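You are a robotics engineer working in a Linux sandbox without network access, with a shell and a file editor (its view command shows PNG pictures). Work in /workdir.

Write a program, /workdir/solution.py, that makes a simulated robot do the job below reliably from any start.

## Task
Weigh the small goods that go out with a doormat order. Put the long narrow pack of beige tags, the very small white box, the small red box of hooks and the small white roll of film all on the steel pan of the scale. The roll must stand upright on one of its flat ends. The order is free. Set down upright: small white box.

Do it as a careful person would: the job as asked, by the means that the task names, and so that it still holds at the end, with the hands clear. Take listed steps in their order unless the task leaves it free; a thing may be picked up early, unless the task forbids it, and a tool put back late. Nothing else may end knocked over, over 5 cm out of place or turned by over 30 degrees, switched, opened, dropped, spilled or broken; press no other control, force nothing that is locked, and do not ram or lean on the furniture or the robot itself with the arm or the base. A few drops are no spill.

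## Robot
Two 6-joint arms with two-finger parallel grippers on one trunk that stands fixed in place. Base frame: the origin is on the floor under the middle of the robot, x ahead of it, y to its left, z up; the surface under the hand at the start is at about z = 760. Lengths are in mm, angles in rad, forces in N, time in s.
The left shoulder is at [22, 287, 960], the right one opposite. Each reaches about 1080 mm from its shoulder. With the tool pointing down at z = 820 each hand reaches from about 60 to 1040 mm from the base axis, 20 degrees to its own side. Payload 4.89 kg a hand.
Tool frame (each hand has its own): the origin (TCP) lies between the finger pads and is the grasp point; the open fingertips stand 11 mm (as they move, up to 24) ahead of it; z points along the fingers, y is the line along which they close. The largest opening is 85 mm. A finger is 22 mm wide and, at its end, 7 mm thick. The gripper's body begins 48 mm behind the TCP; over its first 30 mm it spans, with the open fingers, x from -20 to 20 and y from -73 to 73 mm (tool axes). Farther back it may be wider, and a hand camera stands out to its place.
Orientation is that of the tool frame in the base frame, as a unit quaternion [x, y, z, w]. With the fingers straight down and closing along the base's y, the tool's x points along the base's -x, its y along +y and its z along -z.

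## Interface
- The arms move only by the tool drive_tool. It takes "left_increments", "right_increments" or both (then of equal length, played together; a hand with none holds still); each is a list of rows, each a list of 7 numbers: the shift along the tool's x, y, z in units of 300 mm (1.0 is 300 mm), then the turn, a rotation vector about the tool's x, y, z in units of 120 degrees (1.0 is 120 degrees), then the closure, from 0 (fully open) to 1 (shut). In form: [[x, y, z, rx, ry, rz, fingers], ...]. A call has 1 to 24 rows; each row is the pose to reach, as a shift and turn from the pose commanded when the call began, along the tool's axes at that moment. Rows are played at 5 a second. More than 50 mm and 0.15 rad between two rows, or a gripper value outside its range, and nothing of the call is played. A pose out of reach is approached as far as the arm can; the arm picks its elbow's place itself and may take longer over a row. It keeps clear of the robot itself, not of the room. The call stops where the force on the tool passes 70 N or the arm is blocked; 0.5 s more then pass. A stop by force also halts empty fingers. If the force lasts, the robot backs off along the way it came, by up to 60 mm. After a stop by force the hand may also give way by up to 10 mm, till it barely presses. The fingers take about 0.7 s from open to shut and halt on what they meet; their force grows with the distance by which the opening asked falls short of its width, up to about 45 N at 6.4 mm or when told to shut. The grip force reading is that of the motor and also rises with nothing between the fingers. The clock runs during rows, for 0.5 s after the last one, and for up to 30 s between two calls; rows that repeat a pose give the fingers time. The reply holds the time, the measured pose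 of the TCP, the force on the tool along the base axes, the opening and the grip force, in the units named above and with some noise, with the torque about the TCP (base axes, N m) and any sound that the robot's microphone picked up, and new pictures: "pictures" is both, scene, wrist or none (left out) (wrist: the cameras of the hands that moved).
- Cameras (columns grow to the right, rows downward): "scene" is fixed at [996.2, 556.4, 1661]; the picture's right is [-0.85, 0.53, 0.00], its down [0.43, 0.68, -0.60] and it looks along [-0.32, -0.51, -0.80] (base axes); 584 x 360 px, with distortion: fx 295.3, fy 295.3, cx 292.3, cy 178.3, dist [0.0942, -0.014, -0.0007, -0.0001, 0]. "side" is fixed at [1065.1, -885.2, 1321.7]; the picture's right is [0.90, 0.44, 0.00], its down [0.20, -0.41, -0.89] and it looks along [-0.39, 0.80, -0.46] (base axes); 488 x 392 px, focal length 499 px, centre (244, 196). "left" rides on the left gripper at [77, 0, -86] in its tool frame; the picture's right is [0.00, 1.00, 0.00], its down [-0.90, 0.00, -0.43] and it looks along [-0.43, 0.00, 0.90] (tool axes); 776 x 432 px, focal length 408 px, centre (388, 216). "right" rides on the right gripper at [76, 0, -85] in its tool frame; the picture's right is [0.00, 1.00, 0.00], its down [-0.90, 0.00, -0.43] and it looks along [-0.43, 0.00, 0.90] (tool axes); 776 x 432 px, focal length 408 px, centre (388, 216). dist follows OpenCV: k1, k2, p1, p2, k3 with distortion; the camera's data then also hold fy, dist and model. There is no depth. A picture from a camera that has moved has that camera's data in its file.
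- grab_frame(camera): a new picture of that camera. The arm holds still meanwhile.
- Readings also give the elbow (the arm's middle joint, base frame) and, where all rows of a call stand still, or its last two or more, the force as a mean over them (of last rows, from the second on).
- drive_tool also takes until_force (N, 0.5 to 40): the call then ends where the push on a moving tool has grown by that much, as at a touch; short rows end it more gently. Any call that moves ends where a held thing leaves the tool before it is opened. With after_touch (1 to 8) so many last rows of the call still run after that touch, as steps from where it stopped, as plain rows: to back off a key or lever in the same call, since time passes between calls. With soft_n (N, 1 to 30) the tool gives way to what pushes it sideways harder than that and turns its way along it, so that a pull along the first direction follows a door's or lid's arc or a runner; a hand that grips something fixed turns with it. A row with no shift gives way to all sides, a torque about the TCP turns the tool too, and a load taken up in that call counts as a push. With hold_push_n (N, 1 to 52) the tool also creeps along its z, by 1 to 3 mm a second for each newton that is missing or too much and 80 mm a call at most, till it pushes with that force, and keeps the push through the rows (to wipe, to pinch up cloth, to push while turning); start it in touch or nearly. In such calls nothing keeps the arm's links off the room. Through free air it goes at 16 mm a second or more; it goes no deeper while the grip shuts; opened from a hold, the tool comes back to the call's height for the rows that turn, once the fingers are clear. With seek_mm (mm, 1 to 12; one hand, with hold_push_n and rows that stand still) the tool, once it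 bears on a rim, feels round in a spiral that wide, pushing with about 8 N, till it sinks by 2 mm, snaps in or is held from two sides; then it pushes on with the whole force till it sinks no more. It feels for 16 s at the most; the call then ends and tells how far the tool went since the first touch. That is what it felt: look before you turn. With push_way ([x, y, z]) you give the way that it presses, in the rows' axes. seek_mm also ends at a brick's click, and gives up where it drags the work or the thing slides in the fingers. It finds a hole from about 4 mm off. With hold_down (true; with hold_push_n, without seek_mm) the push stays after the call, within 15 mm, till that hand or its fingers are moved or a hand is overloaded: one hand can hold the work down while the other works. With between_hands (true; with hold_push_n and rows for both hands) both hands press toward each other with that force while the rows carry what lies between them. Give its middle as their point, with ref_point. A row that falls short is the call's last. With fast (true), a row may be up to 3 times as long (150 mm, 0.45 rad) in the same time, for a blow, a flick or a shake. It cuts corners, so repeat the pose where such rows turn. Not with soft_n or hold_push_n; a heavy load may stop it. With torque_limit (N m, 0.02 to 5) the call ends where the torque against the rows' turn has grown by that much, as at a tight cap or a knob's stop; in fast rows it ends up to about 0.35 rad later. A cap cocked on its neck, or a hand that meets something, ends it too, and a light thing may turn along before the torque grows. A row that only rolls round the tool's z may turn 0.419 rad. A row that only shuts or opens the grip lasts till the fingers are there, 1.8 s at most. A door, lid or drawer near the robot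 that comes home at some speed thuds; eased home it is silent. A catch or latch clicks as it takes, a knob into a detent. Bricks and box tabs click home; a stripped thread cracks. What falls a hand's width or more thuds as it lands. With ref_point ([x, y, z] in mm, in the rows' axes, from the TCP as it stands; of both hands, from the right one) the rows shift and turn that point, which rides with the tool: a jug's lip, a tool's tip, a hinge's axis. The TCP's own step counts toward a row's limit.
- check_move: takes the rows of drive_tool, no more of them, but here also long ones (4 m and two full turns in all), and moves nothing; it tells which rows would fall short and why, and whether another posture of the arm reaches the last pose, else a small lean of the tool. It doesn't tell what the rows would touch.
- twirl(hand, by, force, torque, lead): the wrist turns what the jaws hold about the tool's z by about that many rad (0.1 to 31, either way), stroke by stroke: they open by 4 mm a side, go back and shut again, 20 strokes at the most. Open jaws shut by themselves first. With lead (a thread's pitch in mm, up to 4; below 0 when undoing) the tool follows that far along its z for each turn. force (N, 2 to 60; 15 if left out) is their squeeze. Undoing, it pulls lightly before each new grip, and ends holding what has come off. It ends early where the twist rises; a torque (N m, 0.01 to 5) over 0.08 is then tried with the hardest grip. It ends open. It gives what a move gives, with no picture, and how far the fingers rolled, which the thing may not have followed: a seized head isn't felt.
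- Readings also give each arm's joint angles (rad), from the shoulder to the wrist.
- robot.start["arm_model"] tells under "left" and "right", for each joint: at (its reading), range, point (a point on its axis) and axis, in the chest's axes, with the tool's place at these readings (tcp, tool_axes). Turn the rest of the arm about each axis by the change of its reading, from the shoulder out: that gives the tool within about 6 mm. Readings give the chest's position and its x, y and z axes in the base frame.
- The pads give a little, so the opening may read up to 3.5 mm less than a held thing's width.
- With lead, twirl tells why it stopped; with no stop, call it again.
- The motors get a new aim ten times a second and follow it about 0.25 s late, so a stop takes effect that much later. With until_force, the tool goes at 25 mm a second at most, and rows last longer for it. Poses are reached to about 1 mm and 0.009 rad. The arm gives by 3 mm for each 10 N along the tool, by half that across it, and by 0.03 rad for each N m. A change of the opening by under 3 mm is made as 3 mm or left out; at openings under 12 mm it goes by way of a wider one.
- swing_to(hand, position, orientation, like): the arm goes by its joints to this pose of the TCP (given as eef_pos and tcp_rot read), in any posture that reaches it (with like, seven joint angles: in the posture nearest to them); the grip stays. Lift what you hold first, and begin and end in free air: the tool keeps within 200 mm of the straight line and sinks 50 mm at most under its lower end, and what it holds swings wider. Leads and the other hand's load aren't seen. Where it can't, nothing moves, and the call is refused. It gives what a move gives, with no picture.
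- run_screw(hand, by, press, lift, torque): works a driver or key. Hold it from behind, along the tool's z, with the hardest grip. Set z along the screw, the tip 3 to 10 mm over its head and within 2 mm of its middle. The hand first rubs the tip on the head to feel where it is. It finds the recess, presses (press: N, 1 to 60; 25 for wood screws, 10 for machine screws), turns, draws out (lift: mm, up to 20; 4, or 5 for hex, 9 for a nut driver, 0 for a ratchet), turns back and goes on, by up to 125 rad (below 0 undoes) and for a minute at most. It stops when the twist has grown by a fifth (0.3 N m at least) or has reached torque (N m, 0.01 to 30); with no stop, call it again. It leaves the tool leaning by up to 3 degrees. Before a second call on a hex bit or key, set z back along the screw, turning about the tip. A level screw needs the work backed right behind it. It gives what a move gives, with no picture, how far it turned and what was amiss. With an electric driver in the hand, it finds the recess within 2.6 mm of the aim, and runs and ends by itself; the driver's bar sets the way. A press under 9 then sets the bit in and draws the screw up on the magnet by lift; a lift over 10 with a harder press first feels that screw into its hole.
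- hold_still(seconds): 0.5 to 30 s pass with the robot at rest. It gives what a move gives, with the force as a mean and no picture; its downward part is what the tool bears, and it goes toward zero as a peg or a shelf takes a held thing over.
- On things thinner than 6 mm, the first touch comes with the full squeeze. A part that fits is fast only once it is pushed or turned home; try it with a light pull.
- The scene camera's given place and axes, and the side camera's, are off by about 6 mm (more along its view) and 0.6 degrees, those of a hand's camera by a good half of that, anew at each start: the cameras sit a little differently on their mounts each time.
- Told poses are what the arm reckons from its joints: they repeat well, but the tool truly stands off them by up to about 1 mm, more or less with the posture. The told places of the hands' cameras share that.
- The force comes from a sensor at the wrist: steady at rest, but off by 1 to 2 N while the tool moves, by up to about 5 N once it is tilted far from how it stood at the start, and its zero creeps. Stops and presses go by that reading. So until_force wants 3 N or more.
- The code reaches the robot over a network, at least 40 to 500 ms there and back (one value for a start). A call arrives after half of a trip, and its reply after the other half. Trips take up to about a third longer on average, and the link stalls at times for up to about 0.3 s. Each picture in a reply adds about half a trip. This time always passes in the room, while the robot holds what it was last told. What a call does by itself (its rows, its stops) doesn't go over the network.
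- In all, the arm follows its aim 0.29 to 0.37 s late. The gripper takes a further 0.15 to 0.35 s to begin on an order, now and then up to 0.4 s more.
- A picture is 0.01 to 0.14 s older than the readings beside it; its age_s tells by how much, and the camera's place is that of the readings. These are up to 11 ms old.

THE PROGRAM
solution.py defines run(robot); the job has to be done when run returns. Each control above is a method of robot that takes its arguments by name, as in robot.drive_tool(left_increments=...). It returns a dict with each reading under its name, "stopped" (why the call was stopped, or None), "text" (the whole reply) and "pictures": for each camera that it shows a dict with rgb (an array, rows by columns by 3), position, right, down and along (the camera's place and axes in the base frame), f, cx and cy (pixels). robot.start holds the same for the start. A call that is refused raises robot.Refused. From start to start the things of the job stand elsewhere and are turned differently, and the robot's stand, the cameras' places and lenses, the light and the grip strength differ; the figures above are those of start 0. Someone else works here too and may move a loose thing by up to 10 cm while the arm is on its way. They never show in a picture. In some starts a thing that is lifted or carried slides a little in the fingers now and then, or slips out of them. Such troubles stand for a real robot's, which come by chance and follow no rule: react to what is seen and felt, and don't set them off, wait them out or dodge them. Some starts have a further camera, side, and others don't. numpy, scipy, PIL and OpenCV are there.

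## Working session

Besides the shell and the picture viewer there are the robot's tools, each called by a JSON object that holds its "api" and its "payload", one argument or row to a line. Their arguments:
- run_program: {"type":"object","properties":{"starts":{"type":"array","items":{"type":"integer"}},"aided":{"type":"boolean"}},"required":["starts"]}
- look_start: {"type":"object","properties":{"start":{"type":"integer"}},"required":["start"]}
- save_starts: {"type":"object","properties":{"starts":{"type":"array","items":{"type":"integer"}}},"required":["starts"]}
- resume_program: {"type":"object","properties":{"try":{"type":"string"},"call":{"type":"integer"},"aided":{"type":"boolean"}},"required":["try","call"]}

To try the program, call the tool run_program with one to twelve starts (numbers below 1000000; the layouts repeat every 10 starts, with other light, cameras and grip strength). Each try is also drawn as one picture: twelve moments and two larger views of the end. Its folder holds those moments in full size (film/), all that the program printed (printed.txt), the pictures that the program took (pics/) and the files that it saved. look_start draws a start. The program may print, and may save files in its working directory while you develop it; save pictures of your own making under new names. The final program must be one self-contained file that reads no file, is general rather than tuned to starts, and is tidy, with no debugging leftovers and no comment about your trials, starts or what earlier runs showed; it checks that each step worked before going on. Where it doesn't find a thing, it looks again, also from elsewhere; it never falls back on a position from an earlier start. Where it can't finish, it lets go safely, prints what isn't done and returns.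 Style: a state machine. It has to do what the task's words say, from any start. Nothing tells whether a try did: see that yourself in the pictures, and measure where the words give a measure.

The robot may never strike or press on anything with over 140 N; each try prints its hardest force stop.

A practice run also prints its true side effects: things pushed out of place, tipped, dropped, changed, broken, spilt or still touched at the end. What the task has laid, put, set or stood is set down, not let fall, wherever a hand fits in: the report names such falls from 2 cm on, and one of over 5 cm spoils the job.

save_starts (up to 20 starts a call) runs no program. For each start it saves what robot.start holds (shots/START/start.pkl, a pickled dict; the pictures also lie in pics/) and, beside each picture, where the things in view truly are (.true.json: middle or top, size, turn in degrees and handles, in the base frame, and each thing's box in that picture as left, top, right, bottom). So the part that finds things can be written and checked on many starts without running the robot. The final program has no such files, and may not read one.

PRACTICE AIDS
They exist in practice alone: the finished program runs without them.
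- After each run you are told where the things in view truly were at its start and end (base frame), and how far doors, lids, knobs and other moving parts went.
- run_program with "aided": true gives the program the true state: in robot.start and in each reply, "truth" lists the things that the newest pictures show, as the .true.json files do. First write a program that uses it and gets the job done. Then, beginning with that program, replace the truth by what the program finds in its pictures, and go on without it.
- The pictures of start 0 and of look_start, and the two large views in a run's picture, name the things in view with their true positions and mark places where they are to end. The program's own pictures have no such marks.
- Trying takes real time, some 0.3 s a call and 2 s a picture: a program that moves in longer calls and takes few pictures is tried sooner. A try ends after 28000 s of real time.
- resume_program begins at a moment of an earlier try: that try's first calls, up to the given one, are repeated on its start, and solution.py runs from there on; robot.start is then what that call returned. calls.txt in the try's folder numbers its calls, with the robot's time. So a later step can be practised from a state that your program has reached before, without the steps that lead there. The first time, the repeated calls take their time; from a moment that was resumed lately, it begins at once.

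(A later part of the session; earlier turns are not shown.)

```bash
cd /workdir; sed -n 520,1000p solution.py
```

```text
class Slipped(Exception):
    """The held thing has left the fingers."""


class Stuck(Exception):
    """A move can't be made, or didn't get where it should."""


class Arm:
    """One arm with its gripper and its camera."""
    MAX_STRETCH = 800.0
    TURN_PACE = 0.13

    def __init__(self, robot, hand):
        self.robot, self.hand = robot, hand
        self.side = 1 if hand == "left" else -1
        self.base = np.add(robot.start["chest position"], robot.start["arm_model"][hand]["point"][0])
        self.rest = np.array([390.0, self.side * 490.0, 1180.0, 0.0, 0.0])
        self.closure = 0.0
        self.holding = False
        self.cast = None
        self.offset = np.zeros(3)
        self.read(robot.start)

    def read(self, reply):
        self.turn = Rotation.from_quat(reply[f"{self.hand}_tcp_rot"]).as_matrix()
        yaw = np.arctan2(-self.turn[0, 1], self.turn[1, 1])
        pitch = np.arcsin(self.turn[:, 2] @ about_z(yaw)[:, 0])
        self.pose = np.append(reply[f"{self.hand}_eef_pos"], [yaw, pitch])
        self.gap = float(reply[f"{self.hand}_finger_gap"])

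    def heading(self, points):
        return np.arctan2(points[..., 1] - self.base[1], points[..., 0] - self.base[0])

    def wrist(self, poses):
        """The middles of the three wrist joints, from the hand to the forearm."""
        along = tool(poses)[..., 2]
        centre = poses[..., :3] - 242 * along
        out = np.linalg.norm((centre - self.base)[..., :2], axis=-1)
        swing = self.heading(centre) + self.side * np.arcsin(134 / np.maximum(out, 135))
        across = np.stack([-np.sin(swing), np.cos(swing), 0 * swing], -1)
        link = np.cross(across, along)
        second = centre + 100 * link / np.linalg.norm(link, axis=-1, keepdims=True)
        return np.stack([centre, second, second + 127 * self.side * across], -2)

    def outline(self, poses):
        """Points on the outside of the hand and on the underside of the wrist, in each of the poses."""
        joints = self.wrist(poses)[:, :, None] + circle(60.0, -45.0, 8)
        return np.hstack([carried(hand_points(self.gap, 40.0), poses), joints.reshape(len(poses), -1, 3)])

    def reaches(self, poses, spare=0.0):
        forearm = self.wrist(poses)[..., 2, :] - self.base
        return bool(np.all((np.linalg.norm(forearm, axis=-1) < self.MAX_STRETCH - spare)
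                           & (np.linalg.norm(forearm[..., :2], axis=-1) > 120)
                           & (abs(poses[..., 3] - self.heading(poses)) < 2.55) & (abs(poses[..., 3]) < 2.9)))

    def drive(self, poses, **options):
        """Play one row for each pose; tell why the call was stopped, if it was."""
        shifts = (poses[:, :3] - self.pose[:3]) @ self.turn / 300
        turns = Rotation.from_matrix(self.turn.T @ tool(poses)).as_rotvec() / np.radians(120)
        rows = np.column_stack([shifts, turns, np.full(len(poses), self.closure)])
        return self.play(rows, **options)

    def play(self, rows, **options):
        reply = self.robot.drive_tool(**{f"{self.hand}_increments": rows.tolist()}, pictures="none", **options)
        self.read(reply)
        if self.holding and (self.gap < 12 or "left the tool" in (reply["stopped"] or "")):
            self.holding = False
            raise Slipped
        return reply["stopped"]

    def follow(self, path, pace=45.0, **options):
        """Ease along a path at pace mm a row. With until_force, tell whether it ended at a touch."""
        path = np.vstack([self.pose, path])
        steps = np.diff(path, axis=0)
        rows = np.linalg.norm(steps / [pace, pace, pace, self.TURN_PACE, self.TURN_PACE], axis=1)
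        marks = np.append(0.0, np.cumsum(rows))
        stages = span(0.0, marks[-1], 21.0)
        for begin, end in zip(stages, stages[1:]):
            count = int(np.ceil(end - begin)) + 3
            speeds = np.minimum(np.minimum(np.arange(count), np.arange(count)[::-1]) + 1, 3)
            at = begin + (end - begin) * np.cumsum(speeds) / speeds.sum()
            stopped = self.drive(np.column_stack([np.interp(at, marks, column) for column in path.T]), **options)
            if stopped and "until_force" in options:
                return True
            if stopped:
                raise Stuck(stopped)
        if np.linalg.norm(self.pose[:3] - path[-1, :3]) > 10:
            raise Stuck("the hand fell short")
        return False

    def set_gap(self, gap):
        self.closure = float(1 - gap / MAX_GAP)
        self.holding = False
        self.play(np.array([[0.0] * 6 + [self.closure]] * 2))

    def picture(self):
        return self.robot.grab_frame(camera=self.hand)["pictures"][self.hand]

    def look(self):
        picture = self.picture()
        cast = colour_cast(picture) if self.cast is None else self.cast
        fingers = [carried(part, self.pose) for part in finger_parts(self.gap)]
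        return View(picture, picture["position"] + self.turn @ self.offset, cast, fingers)

    def calibrate(self, pictures):
        """Learn the camera's colour cast and true place from pictures of the table, the last taken just now."""
        self.cast = colour_cast(pictures[-1])
        offset = camera_offset(pictures, self.pose[:3], self.turn, self.gap)
        if offset is not None:
            self.offset = offset
        return offset is not None


# ---------------------------------------------------------------- the room and the ways through it

SCALE_TOP = TABLE_Z + 420.0
SCALE_PARTS = (     # shape, its distance behind the middle of the pan, the height of its foot
    (box((232, 320, PAN_Z - TABLE_Z), None), 0.0, TABLE_Z),
    (box((90, 320, 86), None), -156.0, TABLE_Z),
    (box((28, 28, 420), None), 137.0, TABLE_Z),
    (box((40, 180, 95), None), 141.0, SCALE_TOP - 95),
)
CLUTTER = ((BLACK_BOX, 1, 0.58), (TAPE, 2, 0.2))     # shape, how many there are, the least fit that counts
TALLEST_LOOSE = 80.0
FLAT_LITTER = 12.0


class Room:
    """What is known of the table top: the scale, the clutter, the goods, and where it is bare."""
    CELL = 5.0
    CORNER = np.array([100.0, -900.0])
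    CELLS = (240, 360)

    def __init__(self, things):
        self.things = things
        self.pan = None
        self.clutter = []
        self.unseen = TALLEST_LOOSE     # the height of the tallest clutter that hasn't been found
        self.grid = lattice(*map(np.arange, self.CELLS), [0.0]) * self.CELL + np.append(self.CORNER, TABLE_Z)
        self.bare = np.zeros(len(self.grid), bool)

    def cells(self, points):
        index = np.clip(np.rint((points[..., :2] - self.CORNER) / self.CELL), 0, np.subtract(self.CELLS, 1)).astype(int)
        return index[..., 0] * self.CELLS[1] + index[..., 1]

    def by_pan(self, behind, aside, level):
        """A spot given from the middle of the pan: away from the scale's front, and to its left."""
        return np.append(self.pan.foot[:2], level) + about_z(self.pan.yaw) @ [behind, aside, 0.0]

    def map_out(self, views):
        """Note the bare table and the things that stand about, and see the pan more exactly."""
        votes = np.zeros(len(self.grid))
        for view in views:
            at = view.pixels(*view.project(self.grid).T)
            votes += view.open.ravel()[at] * (view.colours["table"][at] / 255 - 0.6)
        self.bare = votes > 0
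        fits = [view.refine(PAN, np.append(self.pan.foot, self.pan.yaw), 4.0) for view in views]
        fits = [fit for fit in fits if fit.score > 0.7] or [self.pan]
        self.pan = Place(PAN, np.append(np.mean([fit.foot[:2] for fit in fits], 0), self.pan.foot[2]),
                         float(np.mean([fit.yaw for fit in fits])))
        self.clutter, self.unseen = [], 0.0
        for shape, count, least in CLUTTER:
            found = [one for one in locate(views, shape, TABLE_Z) if one.score > least and self.bears(one)]
            self.clutter += found[:count]
            self.unseen = max(self.unseen, shape.size[2] * (len(found) < count))

    def obstacles(self, but=None):
        scale = [Place(shape, self.by_pan(behind, 0.0, level), self.pan.yaw) for shape, behind, level in SCALE_PARTS]
        return scale + self.clutter + [thing.place for thing in self.things if thing is not but and thing.place]

    def on_pan(self, place, margin):
        return place.foot[2] == PAN_Z and self.pan.beside(place.points).max() < -margin

    def bears(self, place, but=None):
        """Whether something could rest at this place."""
        if place.foot[2] == PAN_Z and self.pan.beside(place.foot) > 0:
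            return False
        return all(other.distance(place.middle) > 3 for other in self.obstacles(but))

    def clearance(self, arm, poses, gap, level=TABLE_Z, but=None):
        """The least distance of hand and wrist from what rises above a level, and of the hand's body from the level."""
        hand, joints = carried(hand_points(gap), poses), arm.wrist(poses)
        nearest = min(min(other.distance(hand).min(), other.distance(joints).min() - 72)
                      for other in self.obstacles(but) if other.top[2] > level)
        return min(nearest, carried(BODY, poses)[..., 2].min() - level)

    def ground(self, margin, litter, but=None):
        """The height of each cell, with the obstacles grown by margin, and litter where it isn't bare."""
        if self.pan is None:
            return np.full(len(self.grid), SCALE_TOP)
        width = 2 * int(np.ceil(margin / self.CELL)) + 1
        bare = cv2.erode(self.bare.reshape(self.CELLS).astype(np.uint8), np.ones((width, width), np.uint8))
        heights = TABLE_Z + np.where(bare.ravel(), 0.0, litter)
        for other in self.obstacles(but):
            near = other.beside(self.grid) < margin
            heights[near] = np.maximum(heights[near], other.top[2])
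        return heights

    def free_way(self, arm, goal):
        """A way for the empty hand that stays well above everything; it may begin at the edge of the reach."""
        path = np.linspace(arm.pose, goal, 40)
        hand = arm.outline(path)
        ground = np.maximum(self.ground(25.0, 0.0), TABLE_Z + TALLEST_LOOSE)
        lifts = np.maximum((ground[self.cells(hand)] + 30 - hand[..., 2]).max(1), 0)
        path[:, 2] = sloped(path, path[:, 2] + lifts, 1.0)
        if not arm.reaches(path[15:]):
            raise Stuck("no way within reach")
        return np.vstack([path, goal])

    def low_way(self, arm, goal, thing, load, lift):
        """A way that keeps the load (points in the tool frame) low, and off edges it could tumble from."""
        litter = max(FLAT_LITTER, self.unseen)
        tight, wide = self.ground(0.0, self.unseen, thing), self.ground(14.0, litter, thing)
        start, aside = arm.pose, self.step_clear(arm.pose, load, lift, thing)
        low, high = np.minimum(start, goal) - 80, np.maximum(start, goal) + 80
        best = (np.inf, None)
        for x, y, turn in lattice(span(low[0], high[0], 40), span(low[1], high[1], 40), (0.0, -0.8, 0.8)):
            via = np.append([x, y], (start + goal)[2:] / 2 + [0.0, turn, 0.0])
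            corners = np.array([start, aside, via, goal])
            marks = run_along(corners)
            if marks[-1] >= best[0]:
                continue
            run = span(0.0, marks[-1] + 1, 8.0)
            path = np.column_stack([np.interp(run, marks, column) for column in corners.T])
            spots = np.hstack([carried(load, path), arm.outline(path)])
            above = np.where(np.arange(spots.shape[1]) < len(load), lift, 12.0)
            cells = self.cells(spots)
            at_end = np.minimum(run, marks[-1] - run) < 25
            ground = np.where(at_end[:, None], tight[cells], wide[cells])
            path[:, 2] = sloped(path, path[:, 2] + (ground + above - spots[..., 2]).max(1), 2.5)
            near, under = ground[:, :len(load)], tight[cells[:, :len(load)]]
            drop = carried(load[:1], path)[:, 0, 2] - under.min(1)
            uneven = (near > TABLE_Z + litter).any(1) & (under != PAN_Z).any(1)
            cost = marks[-1] * (1 + np.mean(drop) / 50 + 10 * np.mean(uneven))
            if cost < best[0] and arm.reaches(path):
                best = (cost, path)
        return best[1]

    def step_clear(self, pose, load, lift, thing):
        """The pose, or one a short step aside if that takes the load farther from something tall."""
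        steps = pose + np.pad(circle(20.0, 0.0, 12), ((1, 0), (0, 2)))
        spots = carried(load, steps)
        gaps = [other.beside(spots).min(1) for other in self.obstacles(thing) if other.top[2] > spots[0, 0, 2] + lift]
        return steps[np.argmax(np.minimum(np.min(gaps, 0), 30.0))]


def run_along(path):
    """The level length of a path up to each of its poses; a turn counts as the way of a point 100 mm out."""
    return np.append(0.0, np.cumsum(np.linalg.norm(np.diff(path, axis=0) * [1, 1, 0, 100, 100], axis=1)))


def sloped(path, heights, slope):
    """The lowest heights along a path that reach the given ones and climb no steeper than slope."""
    run = run_along(path)
    return (heights - slope * abs(run[:, None] - run)).max(1)


# ---------------------------------------------------------------- how to hold a thing, and where to put it

@dataclass(eq=False)
class Thing:
    """One of the goods, and what is known of it."""
    name: str
    shapes: list            # the ways it can rest, upright first
    slot: tuple             # its spot on the pan: behind the middle, and to the left of it
    stands: bool            # it has to end upright
    label: np.ndarray = None    # print on one of its ends, which tells its top from its bottom
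    place: Place = None
    placed: bool = False    # a hand has put it where it is
    fallen: bool = False    # it may rest in another way than it did
    shaken: bool = False    # it has had a fall, and hasn't been seen right side up since
    upside: tuple = (0, 0, 1)   # where its top is thought to be, in the axes of its place
    balked: Arm = None      # an arm that has found no way to move it from where it is
    tries: int = 0
    missed_at: list = field(default_factory=list)

    @property
    def lies(self):
        return self.stands and (self.place.shape is not self.shapes[0] or self.upside[2] < -0.5)

    def seen_at(self, place):
        """Take over a new fit. A roll that has toppled has its top toward where it went."""
        before = self.place
        self.place = replace(place, yaw=before.yaw + wrap(place.yaw - before.yaw, np.pi))
        self.placed &= place.shape is before.shape and place.foot[2] == before.foot[2]
        self.shaken |= self.lies
        if before.shape.round and self.lies:
            self.upside = (np.sign((place.foot - before.foot) @ about_z(self.place.yaw)[:, 0]), 0, 0)

    def ways_to_rest(self):
        """The (shape, level) pairs to look for."""
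        if self.fallen:
            return list(itertools.product(self.shapes, (TABLE_Z, PAN_Z)))
        return [(self.place.shape, self.place.foot[2]) if self.place else (self.shapes[0], TABLE_Z)]

    def credit(self, place):
        """How far a fit is believed: more where the thing was put, less if tipped or where it was sought in vain."""
        as_put = self.placed and place.agrees(self.place, 8)
        misses = sum(place.apart(one) < 15 for one in self.missed_at)
        return place.score + 0.08 * as_put - 0.04 * (place.shape is not self.shapes[0]) - 0.2 * misses


@dataclass(eq=False)
class Grasp:
    """A way to hold a shape; turn is the hand's yaw less the shape's."""
    shape: Shape
    turn: float
    pitch: float
    depth: float            # how far the fingertips reach past the middle
    shift: float = 0.0      # how far from the middle they take it
    spare: float = 24.0     # how much wider than the shape they open
    tipped: "Grasp" = None  # the same hold once the shape has been tipped

    @property
    def lengthwise(self):
        return not self.shape.round and abs(np.sin(self.turn)) > 0.5

    @property
    def width(self):
        return self.shape.size[0 if self.lengthwise else 1]

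    @property
    def breadth(self):
        """The shape's level size across the line along which the fingers close."""
        return self.shape.size[1 if self.lengthwise else 0]

    @property
    def opening(self):
        return min(self.width + self.spare, MAX_GAP)

    @property
    def lift(self):
        """How far the hand has to rise for its fingertips to pass over the shape."""
        return max(22.0, self.shape.size[2] / 2 + self.depth + 5)

    def pose(self, place):
        yaw = wrap(place.yaw + self.turn)
        tips = np.append(place.middle + about_z(yaw)[:, 0] * self.shift, [yaw, self.pitch])
        return drawn_back(tips, fingertip(self.width) - self.depth)

    def way_in(self, place):
        """From high over the shape, by a last look just above it, to the grasp."""
        pose = self.pose(place)
        stops = ((125, 15), (self.lift + 15, 12), (self.lift + 5, 0), (0, 0))
        return np.array([drawn_back(pose, rise, back) for rise, back in stops])

    def way_up(self, place):
        """The quarter turn about the shape's middle that tips it, clear of the table."""
        aloft = replace(place, foot=place.foot + UP * (self.breadth / 4 + self.shape.size[2] / 4 + 12))
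        return np.array([replace(self, pitch=pitch).pose(aloft) for pitch in span(self.pitch, self.tipped.pitch, 0.13)])

    def after_tipping(self, place):
        return Place(self.tipped.shape, place.foot, place.yaw + self.turn - self.tipped.turn)

    def tip(self, direction):
        """A direction in the shape's axes, as it lies in those of the tipped shape."""
        return about_z(self.tipped.turn) @ about_y(self.pitch - self.tipped.pitch) @ about_z(-self.turn) @ direction

    def sweep(self, place):
        """The poses that the hand passes on its way in, and then as it lifts the shape or tips it."""
        if self.tipped:
            return np.vstack([self.way_in(place), self.way_up(place), self.tipped.way_in(self.after_tipping(place))])
        return np.vstack([self.way_in(place), raised(self.pose(place), self.lift + 30)])


def grip_depth(shape, pitch):
    """As deep as leaves the fingertips clear of what the shape rests on."""
    return min(8.0, (shape.size[2] / 2 - 3 - 11 * abs(np.sin(pitch))) / np.cos(pitch))


def plain_grasps(shape):
    """Every way to hold a shape between two upright sides, each with a cost for how awkward it is."""
    turns = span(-np.pi, np.pi, np.pi / 12 if shape.round else np.pi / 2)[1:]
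    shifts = (0.0,) if shape.round else (0.0, -0.14, 0.14, -0.28, 0.28)
    pitches = (0.0, 0.25, -0.25, 0.5, -0.5, 0.65, -0.75, -0.95)
    for turn, pitch, shift, spare in lattice(turns, pitches, shifts, (24.0, 14.0)):
        grasp = Grasp(shape, turn, pitch, grip_depth(shape, pitch), spare=spare)
        if grasp.width + 12 < MAX_GAP:
            cost = 4 * abs(pitch) + 4 * abs(shift) + (24 - spare) / 10 + grasp.lengthwise
            yield replace(grasp, shift=shift * grasp.breadth), cost


def tipping_grasps(thing):
    """Leaning holds that give the thing a quarter turn toward upright as the hand leans over the other way."""
    shape = thing.place.shape
    after = thing.shapes[1] if shape is thing.shapes[0] else thing.shapes[0]
    for turn, (pitch, end) in itertools.product(np.arange(4) * np.pi / 2, np.radians([(35, -55), (-55, 35)])):
        grasp = Grasp(shape, turn, pitch, min(grip_depth(shape, pitch), grip_depth(after, end)))
        grasp.tipped = Grasp(after, 0.0 if grasp.width == after.size[1] else np.pi / 2, end, grasp.depth)
        if grasp.breadth == after.size[2] and grasp.tip(thing.upside)[2] > -0.5:
            yield grasp, 0.0


def best_grasp(room, arm, thing, place, grasps, least_room=3.0):
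    """The handiest of the (grasp, cost) pairs that the arm reaches without touching anything."""
    ranked = [(cost + 0.3 * abs(wrap(place.yaw + grasp.turn)), grasp) for grasp, cost in grasps]
    best = (np.inf, None)
    for cost, grasp in sorted(ranked, key=lambda pair: pair[0]):
        if cost >= best[0]:
            break
        poses = grasp.sweep(place)
        if arm.reaches(poses, 20.0):
            free = room.clearance(arm, poses, grasp.opening, place.foot[2], thing)
            cost += max(0.0, 14 - free) / 4
            if free > least_room and cost < best[0]:
                best = (cost, grasp)
    return best[1]


def next_grasp(room, arm, thing):
    """A tipping grasp for what has been laid ready for one, else a plain grasp."""
    tipping = tipping_grasps(thing) if thing.lies and thing.placed else []
    return (best_grasp(room, arm, thing, thing.place, tipping)
            or best_grasp(room, arm, thing, thing.place, plain_grasps(thing.place.shape)))


def drag_way(room, arm, thing):
    """Where shut fingertips can press on the thing's top, and the shift that draws it clear of its neighbours."""
    place = thing.place
    others = [other for other in room.obstacles(thing) if other.top[2] > place.foot[2]]
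    shifts = [shift for shift in circle(60.0, 0.0, 12)
              if place.foot[2] == TABLE_Z or room.on_pan(replace(place, foot=place.foot + shift), 10)]
    shifts.sort(key=lambda shift: -min(other.beside(place.points + part * shift).min()
                                       for other in others for part in (0.3, 1.0)))
    best = (2.0, None, None)
    options = lattice(place.yaw + span(-np.pi, np.pi, np.pi / 4)[1:], (0.0, 0.3, -0.3), (0.0, 0.08, 0.16))
    for shift, (yaw, pitch, ahead) in itertools.product(shifts[:1], options):
        tips = np.append(place.top + ahead * shift, [wrap(yaw), pitch])
        touch = drawn_back(tips, fingertip(0.0), -11 * np.sign(pitch))
        poses = np.array([raised(touch, 120), raised(touch, 40), touch, touch + np.append(shift, [0.0, 0.0])])
        if arm.reaches(poses, 20.0) and not (pitch and ahead):
            free = room.clearance(arm, poses, 0.0, place.foot[2], thing)
            best = max(best, (min(free, 8.0) - abs(pitch) - 5 * ahead, touch, shift), key=lambda one: one[0])
    return best[1:]


def can_put(room, arm, thing, grasp, place, room_round):
    """Whether the hand can set the thing down at this place, let go and draw back."""
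    pose = grasp.pose(place)
    poses = np.array([pose, raised(pose, 40), drawn_back(pose, 100)])
    others = [other for other in room.obstacles(thing) if other.top[2] > place.foot[2]]
    return (min(other.distance(place.points + UP * 5).min() for other in others) > room_round
            and arm.reaches(poses) and room.clearance(arm, poses, grasp.opening, place.foot[2], thing) > 10)


def pan_places(room, arm, thing, grasp, waiting):
    """Free places on the pan, first those near the thing's slot and away from the slots of the waiting things."""
    kept_free = [Place(other.shapes[0], room.by_pan(*other.slot, PAN_Z), room.pan.yaw) for other in waiting]
    hand_room, ranked = np.interp(grasp.shape.size[2], (26, 45), (32, 55)), []
    for behind, aside, yaw in lattice(span(-90, 60, 10), span(-130, 130, 10), np.radians([0, -45, 45, -90, 90])):
        place = Place(grasp.shape, room.by_pan(behind, aside, PAN_Z), room.pan.yaw + yaw - grasp.turn)
        if room.on_pan(place, 20):
            crowding = sum(max(0.0, hand_room - other.beside(place.points).min()) for other in kept_free)
            off_slot = np.hypot(behind - thing.slot[0], aside - thing.slot[1]) + 50 * abs(yaw)
            ranked.append((off_slot + 5 * crowding, place))
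    for _, place in sorted(ranked, key=lambda pair: pair[0]):
        if can_put(room, arm, thing, grasp, place, 18):
            yield place


def table_places(room, arm, taker, thing, grasp):
    """Bare places beside the scale from which the taker can pick the thing up, the roomiest first."""
    obstacles, ranked = room.obstacles(thing), []
    for behind, aside, yaw in lattice(span(-150, 90, 20), span(240, 480, 20), np.radians([0, -45, 45, -90, 90])):
        place = Place(grasp.shape, room.by_pan(behind, aside, TABLE_Z), yaw - grasp.turn)
        rim = (place.points[:, None] + circle(25, 0, 6)).reshape(-1, 3)
        crowding = max(0.0, 130 - min(other.beside(place.points).min() for other in obstacles))
        litter = 1 - room.bare[room.cells(rim)].mean()
        travel = 0.25 * place.apart(thing.place) + 25 * abs(wrap(yaw - arm.pose[3]))
        ranked.append((crowding + 1000 * litter + travel, place))
    onward = tipping_grasps(thing) if thing.lies else plain_grasps(grasp.shape)
    onward = [(one, cost) for one, cost in onward if cost == 0]
    for _, place in sorted(ranked, key=lambda pair: pair[0]):
        if can_put(room, arm, thing, grasp, place, 40) and best_grasp(room, taker, thing, place, onward, 18.0):
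            yield place


def spread(places, count):
    """The first few places that aren't next to an earlier one."""
```

```bash
cd /workdir; sed -n 1000,1395p solution.py
```

```text
    """The first few places that aren't next to an earlier one."""
    kept = []
    for place in places:
        if all(place.apart(other) > 45 for other in kept):
            kept.append(place)
            yield place
        if len(kept) == count:
            return


# ---------------------------------------------------------------- the state machine

LOOKOUTS = (
    ("right", (500, -400, 1230)), ("right", (420, -100, 1100)), ("right", (620, -60, 1100)),
    ("left", (710, 350, 1040)), ("left", (680, 230, 1100)), ("left", (450, 150, 1100)),
)
SURE = 0.72         # a fit that one picture is trusted for
LIKELY = 0.5        # a fit that counts where another picture agrees
MAX_TRIES = 16
MAX_STOPS = 8
CARRY_PACE = 20.0


class Job:
    """Each state is a method that does one step, checks it, and returns the state that follows."""

    def __init__(self, robot):
        self.robot = robot
        self.arms = {hand: Arm(robot, hand) for hand in ("right", "left")}
        self.things = [
            Thing("red box of hooks", SHAPES["red"], (-40, -100), stands=False),
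            Thing("small white box", SHAPES["white"], (20, -50), stands=True, label=WHITE_BOX_LABEL),
            Thing("roll of film", SHAPES["roll"], (-40, 10), stands=True),
            Thing("pack of tags", SHAPES["tags"], (0, 110), stands=False),
        ]
        self.room = Room(self.things)
        self.weigher = self.arm = self.arms["right"]
        self.thing = self.grasp = self.goal = self.doubted = None
        self.goals = iter(())
        self.unchecked = []
        self.surveys = self.stops = 0

    def run(self):
        state = self.find_scale
        while state:
            try:
                state = state()
            except Slipped:
                state = self.lost_hold
            except (Stuck, self.robot.Refused):
                self.stops += 1
                state = self.back_off if self.stops < MAX_STOPS else self.finish

    # ------------------------------------------------------------ states

    def find_scale(self):
        """Look for the pan from higher up than the scale reaches."""
        for hand, (x, y, _) in LOOKOUTS:
            pose = np.array([x, y, SCALE_TOP + 50, 0.0, 0.0])
            if not self.arms[hand].reaches(pose):
                continue
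            self.go(self.arms[hand], pose)
            found = self.arm.look().find(PAN, PAN_Z - PAN.size[2], WORK_AREA, 1)
            if found and found[0].score > 0.68:
                self.room.pan = found[0]
                self.weigher = min(self.arms.values(), key=lambda arm: np.linalg.norm(arm.base - found[0].foot))
                return self.calibrate
        return self.finish

    def calibrate(self):
        """Let each hand camera see its own fingers against the light table beside the scale."""
        for arm in self.arms.values():
            pictures = []
            for behind, aside in ((-150, 330), (-220, 360), (-170, 400), (-120, 370)):
                self.go(arm, np.append(self.room.by_pan(behind, aside, TABLE_Z + 140), [0.0, 0.0]))
                pictures.append(arm.picture())
                if len(pictures) > 1 and arm.calibrate(pictures):
                    break
        return self.survey

    def survey(self):
        """Look over the whole table, from other places each time, for the things whose place isn't known."""
        variant = np.array([[0, 0, 0, 0, 0], [-30, 40, 0, -0.4, 0], [30, -40, 0, 0.4, 0]])[self.surveys % 3]
        views = []
        for hand, spot in reversed(LOOKOUTS):
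            pose = np.append(spot, [0.0, 0.0]) + variant
            if self.can_look(self.arms[hand], pose):
                self.go(self.arms[hand], pose)
                views.append(self.arm.look())
        if self.room.unseen:
            self.room.map_out(views)
        self.surveys += 1
        for thing in sorted(self.things, key=lambda one: -one.shapes[0].size.prod()):
            if thing.place is None:
                found = [one for shape, level in thing.ways_to_rest()
                         for one in locate(views, shape, level, self.area(level, WORK_AREA))]
                thing.place = self.likeliest(thing, [one for one in found if one.score > 0.3])
                thing.fallen |= thing.place is None
        return self.survey if self.room.unseen and self.surveys == 1 else self.choose

    def choose(self):
        """Take up the first thing that isn't done, with the arm that can grasp it."""
        pending = [thing for thing in self.things if not self.done(thing) and thing.tries < MAX_TRIES]
        if not pending:
            return self.verify
        lost = [thing for thing in pending if thing.place is None]
        for thing in lost:
            thing.tries += 3
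        if lost:
            return self.survey
        for thing in pending:
            for arm in sorted(self.arms.values(), key=lambda one: (one is thing.balked, one is not self.weigher)):
                grasp = next_grasp(self.room, arm, thing)
                if grasp:
                    self.thing, self.arm, self.grasp = thing, arm, grasp
                    thing.tries += 1
                    return self.look_closer
        self.thing = pending[0]
        self.thing.tries += 2
        self.arm = min(self.arms.values(), key=lambda arm: np.linalg.norm(arm.base - self.thing.place.foot))
        return self.drag_clear

    def drag_clear(self):
        """No grasp fits between the thing and its neighbours: draw it away from them with the shut fingertips."""
        arm, thing = self.arm, self.thing
        if not self.seek(0.0) or self.done(thing) or next_grasp(self.room, arm, thing):
            return self.choose
        touch, shift = drag_way(self.room, arm, thing)
        if touch is None:
            return self.choose
        self.go(arm, raised(touch, 120))
        arm.set_gap(0.0)
        arm.follow([raised(touch, 20)], 15.0)
        if arm.follow([raised(touch, -8)], 1.5, until_force=3):
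            path = span(arm.pose, arm.pose + np.append(shift, [0.0, 0.0]), 5.0)
            arm.drive(path, hold_push_n=5, push_way=(-UP @ arm.turn).tolist())
            thing.place = replace(thing.place, foot=thing.place.foot + shift)
        thing.placed, thing.fallen = False, True
        self.withdraw(120)
        return self.check

    def look_closer(self):
        """Find the thing from close by."""
        thing = self.thing
        if not self.seek(self.grasp.pose(thing.place)[3]) or self.done(thing):
            return self.choose
        return self.read_label if thing.shaken and thing.label is not None else self.fit_grasp

    def read_label(self):
        """After a fall a box may rest on its top or on either side: the print on one of its ends tells."""
        thing, place = self.thing, self.thing.place
        axis = about_z(place.yaw)[:, 0]
        ends = sorted((1, -1), key=lambda end: end * axis[0]) if place.shape.size[0] > place.shape.size[2] else []
        for end in ends:
            pose = self.facing(place.middle, end * axis)
            if pose is not None:
                self.go(self.arm, pose)
                upside = self.arm.look().read(thing.label, place, end)
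                if upside is not None:
                    thing.upside = upside
                    break
        thing.shaken = thing.lies
        return self.fit_grasp

    def fit_grasp(self):
        """Choose the grasp anew for what has been seen."""
        self.grasp = next_grasp(self.room, self.arm, self.thing)
        return self.approach if self.grasp else self.choose

    def approach(self):
        """Come down to just over the thing, and see that it is still there."""
        arm, thing = self.arm, self.thing
        place = thing.place
        high, low = self.grasp.way_in(place)[:2]
        if np.linalg.norm((high - arm.pose) * [1, 1, 1, 100, 100]) > 30:
            self.go(arm, high)
        arm.set_gap(self.grasp.opening)
        arm.follow([low], 25.0)
        view = arm.look()
        found = [*view.find(place.shape, place.foot[2], around(place.foot, 24), 1),
                 view.refine(place.shape, np.append(place.foot, place.yaw), 2.0)]
        seen = max(found, key=lambda one: one.score)
        if seen.score > LIKELY and seen.agrees(place, 9):
            thing.place = replace(place, foot=np.append((place.foot + seen.foot)[:2] / 2, place.foot[2]),
                                  yaw=place.yaw + wrap(seen.yaw - place.yaw, np.pi) / 2)
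        elif not (self.doubted and self.doubted.agrees(place, 6)):
            self.doubted = place
            self.withdraw(80)
            return self.choose
        return self.pick_up

    def pick_up(self):
        """Feel the way down round the thing and close; the gap tells whether it is held, and by which sides."""
        arm, thing, grasp = self.arm, self.thing, self.grasp
        above, pose = grasp.way_in(thing.place)[2:]
        arm.follow([above], 10.0)
        if not arm.follow([pose], 5.0, until_force=8):
            arm.set_gap(0.0)
            alike = [shape for shape in thing.shapes if shape.size[0] == grasp.shape.size[0] and not grasp.lengthwise]
            felt = min([grasp, *(replace(grasp, shape=shape) for shape in alike if not grasp.tipped)],
                       key=lambda one: abs(one.width - 0.5 - arm.gap))
            if abs(felt.width - 0.5 - arm.gap) < 4:
                arm.holding = True
                self.grasp = replace(felt, depth=grasp.depth + (felt.shape.size[2] - grasp.shape.size[2]) / 2)
                thing.place = replace(thing.place, shape=felt.shape)
                thing.placed = thing.fallen = False
                return self.tip_up if grasp.tipped else self.choose_goals
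            thing.missed_at.append(thing.place)
            arm.set_gap(max(grasp.opening, min(arm.gap + 12, MAX_GAP)))
        thing.placed, thing.fallen = False, True
        self.withdraw(100)
        return self.check

    def tip_up(self):
        """Lift what isn't upright and give it a quarter turn; it goes back on the same spot."""
        thing, grasp = self.thing, self.grasp
        self.arm.follow(grasp.way_up(thing.place), CARRY_PACE)
        self.grasp, thing.place, thing.upside = grasp.tipped, grasp.after_tipping(thing.place), grasp.tip(thing.upside)
        on_table = table_places(self.room, self.arm, self.weigher, thing, self.grasp)
        self.goals = itertools.chain([thing.place], spread(on_table, 2))
        return self.carry

    def choose_goals(self):
        """List where the held thing may go: the pan, else a spot on the table, else back where it was."""
        room, arm, thing, grasp = self.room, self.arm, self.thing, self.grasp
        weighs = arm is self.weigher and not thing.lies
        waiting = [other for other in self.things if other is not thing and not self.done(other)]
        on_pan = list(spread(pan_places(room, arm, thing, grasp, waiting), 2)) if weighs else []
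        on_table = spread(table_places(room, arm, self.weigher, thing, grasp), 2)
        self.goals = itertools.chain(on_pan, on_table, [thing.place])
        return self.make_room if weighs and not on_pan and not grasp.pitch else self.carry

    def make_room(self):
        """The pan has no free place: what stands off its slot is to be put there first."""
        for other in filter(self.done, self.things):
            other.placed = np.linalg.norm(other.place.foot - self.room.by_pan(*other.slot, PAN_Z)) < 25
        return self.carry

    def carry(self):
        """Bring the thing over the next goal that there is a way to."""
        arm, grasp, place = self.arm, self.grasp, self.thing.place
        held = grasp.pose(place)
        load = (place.points - held[:3]) @ tool(held)
        for self.goal in self.goals:
            way = self.room.low_way(arm, grasp.pose(self.goal), self.thing, load, grasp.lift)
            if way is not None:
                arm.follow(way, CARRY_PACE)
                return self.set_down
        return self.let_go

    def set_down(self):
        """Lower the thing till it touches, and let go only if that is at the height of its goal."""
        arm, pose = self.arm, self.grasp.pose(self.goal)
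        arm.follow([raised(pose, 21)], 12.0)
        if not arm.follow([raised(pose, -8)], 1.5, until_force=4) or arm.pose[2] > pose[2] + 16:
            arm.follow([raised(pose, 35)], 12.0)
            return self.carry
        arm.set_gap(self.grasp.opening)
        self.thing.place, self.thing.placed, self.thing.balked = self.goal, True, None
        self.unchecked = list(self.things)
        self.withdraw(100)
        return self.check

    def let_go(self):
        """With no goal left, lower the thing onto what is under it."""
        self.thing.balked = self.arm
        self.arm.follow([np.r_[self.arm.pose[:2], TABLE_Z + 15, self.arm.pose[3:]]], 2.0, until_force=4)
        return self.lost_hold

    def lost_hold(self):
        """The thing is no longer held: it should be somewhere under the hand."""
        arm, thing = self.arm, self.thing
        level = PAN_Z if self.room.pan.beside(arm.pose[:3]) < 0 else TABLE_Z
        thing.place = replace(thing.place, foot=np.append(arm.pose[:2], level))
        thing.placed, thing.fallen, thing.shaken, thing.upside = False, True, True, UP
        self.unchecked = list(self.things)
        arm.set_gap(self.grasp.opening)
        self.withdraw(80)
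        return self.check

    def check(self):
        """See where the thing is now."""
        if self.seek(self.arm.pose[3]) and self.thing in self.unchecked:
            self.unchecked.remove(self.thing)
        return self.choose

    def back_off(self):
        """A move has failed: rise a little, and go on another way."""
        if self.arm.reaches(raised(self.arm.pose, 30)):
            self.arm.follow([raised(self.arm.pose, 30)], 10.0)
        if self.arm.holding:
            return self.carry
        if self.thing:
            self.thing.fallen = True
        return self.choose if self.surveys else self.find_scale

    def verify(self):
        """See that all that was put on the pan still stands there; look closer at what doesn't show."""
        self.unchecked = [thing for thing in self.unchecked if self.done(thing)]
        for pose in itertools.islice(self.viewpoints(self.weigher, self.room.pan.top + UP * 100, self.room.pan.yaw), 2):
            if self.unchecked:
                self.go(self.weigher, pose)
                view = self.weigher.look()
                self.unchecked = [thing for thing in self.unchecked if not self.still_there(view, thing.place)]
        if not self.unchecked:
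            return self.finish
        self.thing = self.unchecked.pop()
        return self.check

    def finish(self):
        """Let go, take the hands away, and tell what isn't done."""
        for arm in (self.arm, *self.arms.values()):
            try:
                if arm.holding:
                    self.let_go()
                    arm.set_gap(self.grasp.opening)
                self.park(arm)
            except (Slipped, Stuck, self.robot.Refused):
                print(f"The {arm.hand} hand couldn't be taken clear.")
        left = [thing.name for thing in self.things if not self.done(thing)]
        print("Not done: " + ", ".join(left) + "." if left else "All four things are on the pan.")

    # ------------------------------------------------------------ steps that the states share

    def done(self, thing):
        return bool(thing.placed and thing.place and not thing.lies and self.room.on_pan(thing.place, 3))

    def park(self, arm):
        if np.linalg.norm(arm.pose - arm.rest) > 15:
            arm.follow(self.room.free_way(arm, arm.rest))

    def go(self, arm, pose):
        """Move an empty hand to a pose, with the other one out of its way."""
        for self.arm in self.arms.values():
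            if self.arm is not arm:
                self.park(self.arm)
        self.arm = arm
        arm.follow(self.room.free_way(arm, pose))

    def withdraw(self, distance):
        """Draw the empty hand back along its fingers, and open it."""
        poses = [drawn_back(self.arm.pose, rise) for rise in (distance, distance / 2)]
        self.arm.follow([pose for pose in poses if self.arm.reaches(pose)][:1] or poses[1:], 25.0)
        self.arm.set_gap(MAX_GAP)

    def can_look(self, arm, pose):
        return arm.reaches(pose) and self.room.clearance(arm, pose, MAX_GAP) > 20

    def viewpoints(self, arm, spot, yaw):
        """Poses from which the hand's camera sees a spot: first from close by, then from other sides."""
        for rise, turn in ((130, 0.0), (170, 0.7), (170, -0.7), (260, 0.0), (130, 1.3), (130, -1.3)):
            poses = [drawn_back(np.append(spot, [yaw + turn, pitch]), rise, 0.45 * rise - 39) for pitch in (0.0, 0.3)]
            yield from [pose for pose in poses if self.can_look(arm, pose)][:1]

    def facing(self, spot, normal):
        """The pose from which the hand's camera sees a side of a thing most squarely, if there is one."""
        poses = [drawn_back(np.append(spot, angles), 70, -8) for angles in lattice(span(-2.8, 2.8, 0.2), (0.0, 0.4))]
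        poses.sort(key=lambda pose: tool(pose) @ CAMERA_AXIS @ normal + 0.05 * abs(pose[3] - self.arm.pose[3]))
        poses = [pose for pose in poses if tool(pose) @ CAMERA_AXIS @ normal < -0.25]
        return next((pose for pose in poses if self.can_look(self.arm, pose)), None)

    def area(self, level, area):
        """The part of an area in which there is something at this level to rest on."""
        return np.clip(area, *around(self.room.pan.foot, 170)) if level == PAN_Z else area

    def likeliest(self, thing, places):
        possible = [place for place in places if self.room.bears(place, thing)]
        return max(possible, key=thing.credit, default=None)

    def still_there(self, view, place):
        return any(one.score > LIKELY + 0.1 and one.agrees(place, 10)
                   for one in view.find(place.shape, place.foot[2], around(place.foot, 18)))

    def seek(self, yaw):
        """Look for the thing round where it should be, from more sides till it is sure; tell if it was found."""
        thing, arm, earlier = self.thing, self.arm, []
        expected = thing.place
        for count, pose in enumerate(self.viewpoints(arm, expected.top, yaw)):
            self.go(arm, pose)
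            view = arm.look()
            area = around(expected.foot, 130 + 30 * count)
            found = [one for shape, level in thing.ways_to_rest()
                     for one in view.find(shape, level, self.area(level, area))
                     if one.score > LIKELY and thing.credit(one) > LIKELY - 0.05]
            seen = self.likeliest(thing, found)
            if seen and (thing.credit(seen) > SURE or any(seen.agrees(other, 6) for other in earlier)):
                thing.seen_at(seen)
                return True
            earlier += found
        thing.missed_at.append(expected)
        thing.place, thing.placed, thing.fallen = None, False, True
        return False


def run(robot):
    Job(robot).run()
```

```bash
cd /workdir; cat runs/025_start228/dbg.txt | cut -c1-220 | head -120; ls runs/025_start228 runs/025_start228/pics
```

```text
   7.1 #3 p1 find_scale>calibrate (1s) 
  27.9 #12 p5 calibrate>survey (1s) 
  54.0 #25 p11 survey>choose (36s) pan 226x315x10 [ 661 -452  855] y0 s0.00
    193x193x76 [647 170 760] y-3 s0.86
    101x101x46 [467 130 760] y0 s0.80
    101x101x46 [483 235 760] y0 s0.64
    red box of hooks 70x45x24 [ 495 -144  760] y-4 s0.89
    small white box 40x21x26 [444  43 760] y-18 s0.86
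    roll of film 58x58x62 [831 219 760] y0 s0.91
    pack of tags 165x26x16 [841 271 760] y-2 s0.70
    [array([-5.8, -2.9,  2.3]), array([ 2.7,  2.8, -4. ])]
  88.2 #27 p12 fit_grasp>approach (0s) red 70x45x24 [ 496 -144  760] y-5 s0.97 err [0 1 0] tilt 0 | right yaw -5 p 0.00 w 45 sh 0 op 69
  94.3 #30 p13 approach>pick_up (1s) red 70x45x24 [ 496 -144  760] y-5 s0.97 err [0 1 0] tilt 0
 103.9 #33 p13 pick_up>choose_goals (0s) gap 44.0
 116.7 #35 p13 carry>set_down (3s) to 70x45x24 [ 612 -562  865] y0 s0.00
   stop#37 stopped in row 19 (right hand): the force on the tool changed by as much as was asked; the [ 611. -562.  892.] 44.0 [-0.2, 0.7, 1.4]
 129.5 #40 p13 set_down>check (0s) 
 131.5 #42 p14 check>choose (1s) red 70x45x24 [ 610 -562  865] y0 s0.97 err [0 1 0] tilt 0
 138.6 #44 p15 fit_grasp>approach (0s) small 40x21x26 [445  42 760] y-20 s0.91 err [0 0 0] tilt 0 | right yaw 70 p 0.00 w 40 sh 0 op 64
 145.2 #47 p16 approach>pick_up (1s) small 40x21x26 [444  42 760] y-20 s0.91 err [-1  0  0] tilt 0
 154.8 #50 p16 pick_up>choose_goals (0s) gap 40.0
   stop#51 stopped in row 19 (right hand): the held thing left the tool; the commanded pose is now th [ 520. -202.  825.] 3.6 [0.1, 0.5, 0.4]
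 166.4 #51 p16 carry RAISED Slipped()
 172.8 #54 p16 lost_hold>check (0s) 
 174.9 #56 p17 check>choose (5s) small 40x21x26 [ 497 -142  760] y-14 s0.86 err [-1  2  0] tilt 0
 184.9 #58 p18 look_closer>read_label (3s) 
 201.2 #63 p20 read_label>fit_grasp (2s) upside [0. 0. 1.]
 201.2 #63 p20 fit_grasp>approach (0s) small 40x21x26 [ 497 -143  760] y-13 s0.80 err [-1  1  0] tilt 0 | right yaw -13 p 0.00 w 21 sh 0 op 45
 215.8 #68 p21 approach>pick_up (1s) small 40x21x26 [ 497 -143  760] y-14 s0.80 err [-1  1  0] tilt 0
 224.7 #71 p21 pick_up>choose_goals (0s) gap 20.8
   stop#72 stopped in row 6 (right hand): the held thing left the tool; the commanded pose is now the [ 524. -173.  826.] 0.0 [-0.2, 0.2, -0.5]
 231.4 #72 p21 carry RAISED Slipped()
 238.2 #75 p21 lost_hold>check (0s) 
 240.2 #77 p22 check>choose (4s) small 40x21x26 [ 497 -146  760] y-13 s0.86 err [-1  0  0] tilt 0
 246.4 #79 p23 look_closer>read_label (3s) 
 262.9 #84 p25 read_label>fit_grasp (2s) upside [0. 0. 1.]
 262.9 #84 p25 fit_grasp>approach (0s) small 40x21x26 [ 498 -146  760] y-13 s0.78 err [0 0 0] tilt 0 | right yaw -13 p 0.00 w 21 sh 0 op 45
 277.6 #89 p26 approach>pick_up (1s) small 40x21x26 [ 498 -145  760] y-13 s0.78 err [0 1 0] tilt 0
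 286.4 #92 p26 pick_up>choose_goals (0s) gap 20.8
 300.0 #94 p26 carry>set_down (4s) to 40x21x26 [ 681 -501  865] y0 s0.00
   stop#96 stopped in row 15 (right hand): the force on the tool changed by as much as was asked; the [ 681. -501.  898.] 20.8 [-0.2, 0.2, 0.3]
 312.5 #99 p26 set_down>check (0s) 
 314.6 #101 p27 check>choose (2s) small 40x21x26 [ 683 -501  865] y1 s0.79 err [2 1 0] tilt 0
 314.6 #101 p27 look_closer>choose (0s) 
 314.6 #101 p27 choose>survey (0s) 
 347.0 #115 p33 survey>choose (17s) pan 226x315x10 [ 661 -452  855] y0 s0.00
    193x193x76 [647 170 760] y-3 s0.86
    101x101x46 [467 130 760] y0 s0.80
    101x101x46 [483 235 760] y0 s0.64
    red box of hooks 70x45x24 [ 610 -562  865] y0 s0.97
    small white box 40x21x26 [ 683 -501  865] y1 s0.79
    roll of film 58x58x62 [828 218 760] y0 s0.93
    pack of tags 165x26x16 [841 271 760] y-2 s0.70
    [array([-5.8, -2.9,  2.3]), array([ 2.7,  2.8, -4. ])]
 370.5 #118 p34 fit_grasp>approach (0s) roll 58x58x62 [827 217 760] y0 s0.98 err [-1  2 -1] tilt 0 | left yaw 0 p 0.00 w 58 sh 0 op 82
 377.9 #121 p35 approach>pick_up (1s) roll 58x58x62 [827 216 760] y0 s0.98 err [-1  1 -1] tilt 0
 388.1 #124 p35 pick_up>choose_goals (0s) gap 58.0
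 401.2 #126 p35 carry>set_down (5s) to 58x58x62 [548 -52 760] y0 s0.00
   stop#128 stopped in row 19 (left hand): the force on the tool changed by as much as was asked; the  [548. -52. 803.] 57.6 [0.2, 0.5, 0.6]
 414.9 #131 p35 set_down>check (0s) 
 417.1 #133 p36 check>choose (1s) roll 58x58x62 [548 -51 760] y0 s0.90 err [0 1 0] tilt 0
 427.7 #136 p37 fit_grasp>approach (0s) roll 58x58x62 [548 -51 760] y0 s0.93 err [0 1 0] tilt 0 | right yaw 0 p 0.00 w 58 sh 0 op 82
 433.3 #139 p38 approach>pick_up (1s) roll 58x58x62 [548 -51 760] y0 s0.93 err [0 1 0] tilt 0
 443.7 #142 p38 pick_up>choose_goals (0s) gap 57.6
 456.0 #144 p38 carry>set_down (3s) to 58x58x62 [ 621 -442  865] y0 s0.00
   stop#146 stopped in row 18 (right hand): the force on the tool changed by as much as was asked; the [ 621. -442.  907.] 57.6 [-0.1, 0.6, 0.4]
 468.6 #149 p38 set_down>check (0s) 
 470.8 #151 p39 check>choose (1s) roll 58x58x62 [ 620 -442  865] y0 s0.98 err [-1  0  0] tilt 0
 480.3 #154 p40 fit_grasp>approach (0s) pack 165x26x16 [841 269 760] y-3 s0.84 err [-1  1 -1] tilt 1 | left yaw -3 p 0.00 w 26 sh 0 op 50
 487.0 #157 p41 approach>pick_up (1s) pack 165x26x16 [841 269 760] y-3 s0.84 err [-1  1 -1] tilt 1
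 495.7 #160 p41 pick_up>choose_goals (0s) gap 25.6
   stop#162 stopped in row 15 (left hand): the held thing left the tool; the commanded pose is now the [564. -53. 820.] 0.0 [0.6, 0.2, -0.2]
 510.3 #162 p41 carry RAISED Slipped()
 517.2 #165 p41 lost_hold>check (0s) 
 519.2 #167 p42 check>choose (2s) pack 165x26x16 [610 -36 760] y-0 s0.90 err [-2  1  0] tilt 0
 531.0 #170 p43 fit_grasp>approach (0s) pack 165x26x16 [612 -37 760] y-0 s0.97 err [0 0 0] tilt 0 | right yaw -0 p 0.00 w 26 sh 0 op 50
 538.6 #173 p44 approach>pick_up (1s) pack 165x26x16 [611 -37 760] y-0 s0.97 err [-1  0  0] tilt 0
 547.2 #176 p44 pick_up>choose_goals (0s) gap 25.6
 556.3 #177 p44 carry>set_down (2s) to 165x26x16 [ 660 -342  865] y0 s0.00
   stop#179 stopped in row 18 (right hand): the force on the tool changed by as much as was asked; the [ 660. -342.  893.] 25.6 [-0.1, -0.4, 1.2]
 569.4 #182 p44 set_down>check (0s) 
 571.4 #184 p45 check>choose (2s) pack 165x26x16 [ 661 -342  865] y1 s0.92 err [-1  0  0] tilt 0
 571.4 #184 p45 choose>verify (0s) 
 576.0 #186 p46 verify>finish (2s) 
 581.0 #187 p46 finish>None (0s) 
runs/025_start228:
calls.txt
dbg.txt
film
film.png
log.pkl
pics
printed.txt
solution.py

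runs/025_start228/pics:
000_left.json
000_left.png
000_right.json
000_right.png
000_scene.json
000_scene.png
000_side.json
000_side.png
004_right.json
004_right.png
007_right.json
007_right.png
009_right.json
009_right.png
013_left.json
013_left.png
016_left.json
016_left.png
019_left.json
019_left.png
021_left.json
021_left.png
024_left.json
024_left.png
028_right.json
028_right.png
030_right.json
030_right.png
033_right.json
033_right.png
036_right.json
036_right.png
040_right.json
040_right.png
056_right.json
056_right.png
059_right.json
059_right.png
063_right.json
063_right.png
074_right.json
074_right.png
078_right.json
078_right.png
080_right.json
080_right.png
084_right.json
084_right.png
090_right.json
090_right.png
101_right.json
101_right.png
103_right.json
103_right.png
106_right.json
106_right.png
109_right.json
109_right.png
115_right.json
115_right.png
129_right.json
129_right.png
133_left.json
133_left.png
135_left.json
135_left.png
137_left.json
137_left.png
141_right.json
141_right.png
143_right.json
143_right.png
145_right.json
145_right.png
149_left.json
149_left.png
152_left.json
152_left.png
166_left.json
166_left.png
169_right.json
169_right.png
173_right.json
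173_right.png
186_right.json
186_right.png
190_left.json
190_left.png
193_left.json
193_left.png
204_left.json
204_left.png
207_right.json
207_right.png
211_right.json
211_right.png
223_right.json
223_right.png
225_right.json
225_right.png
```

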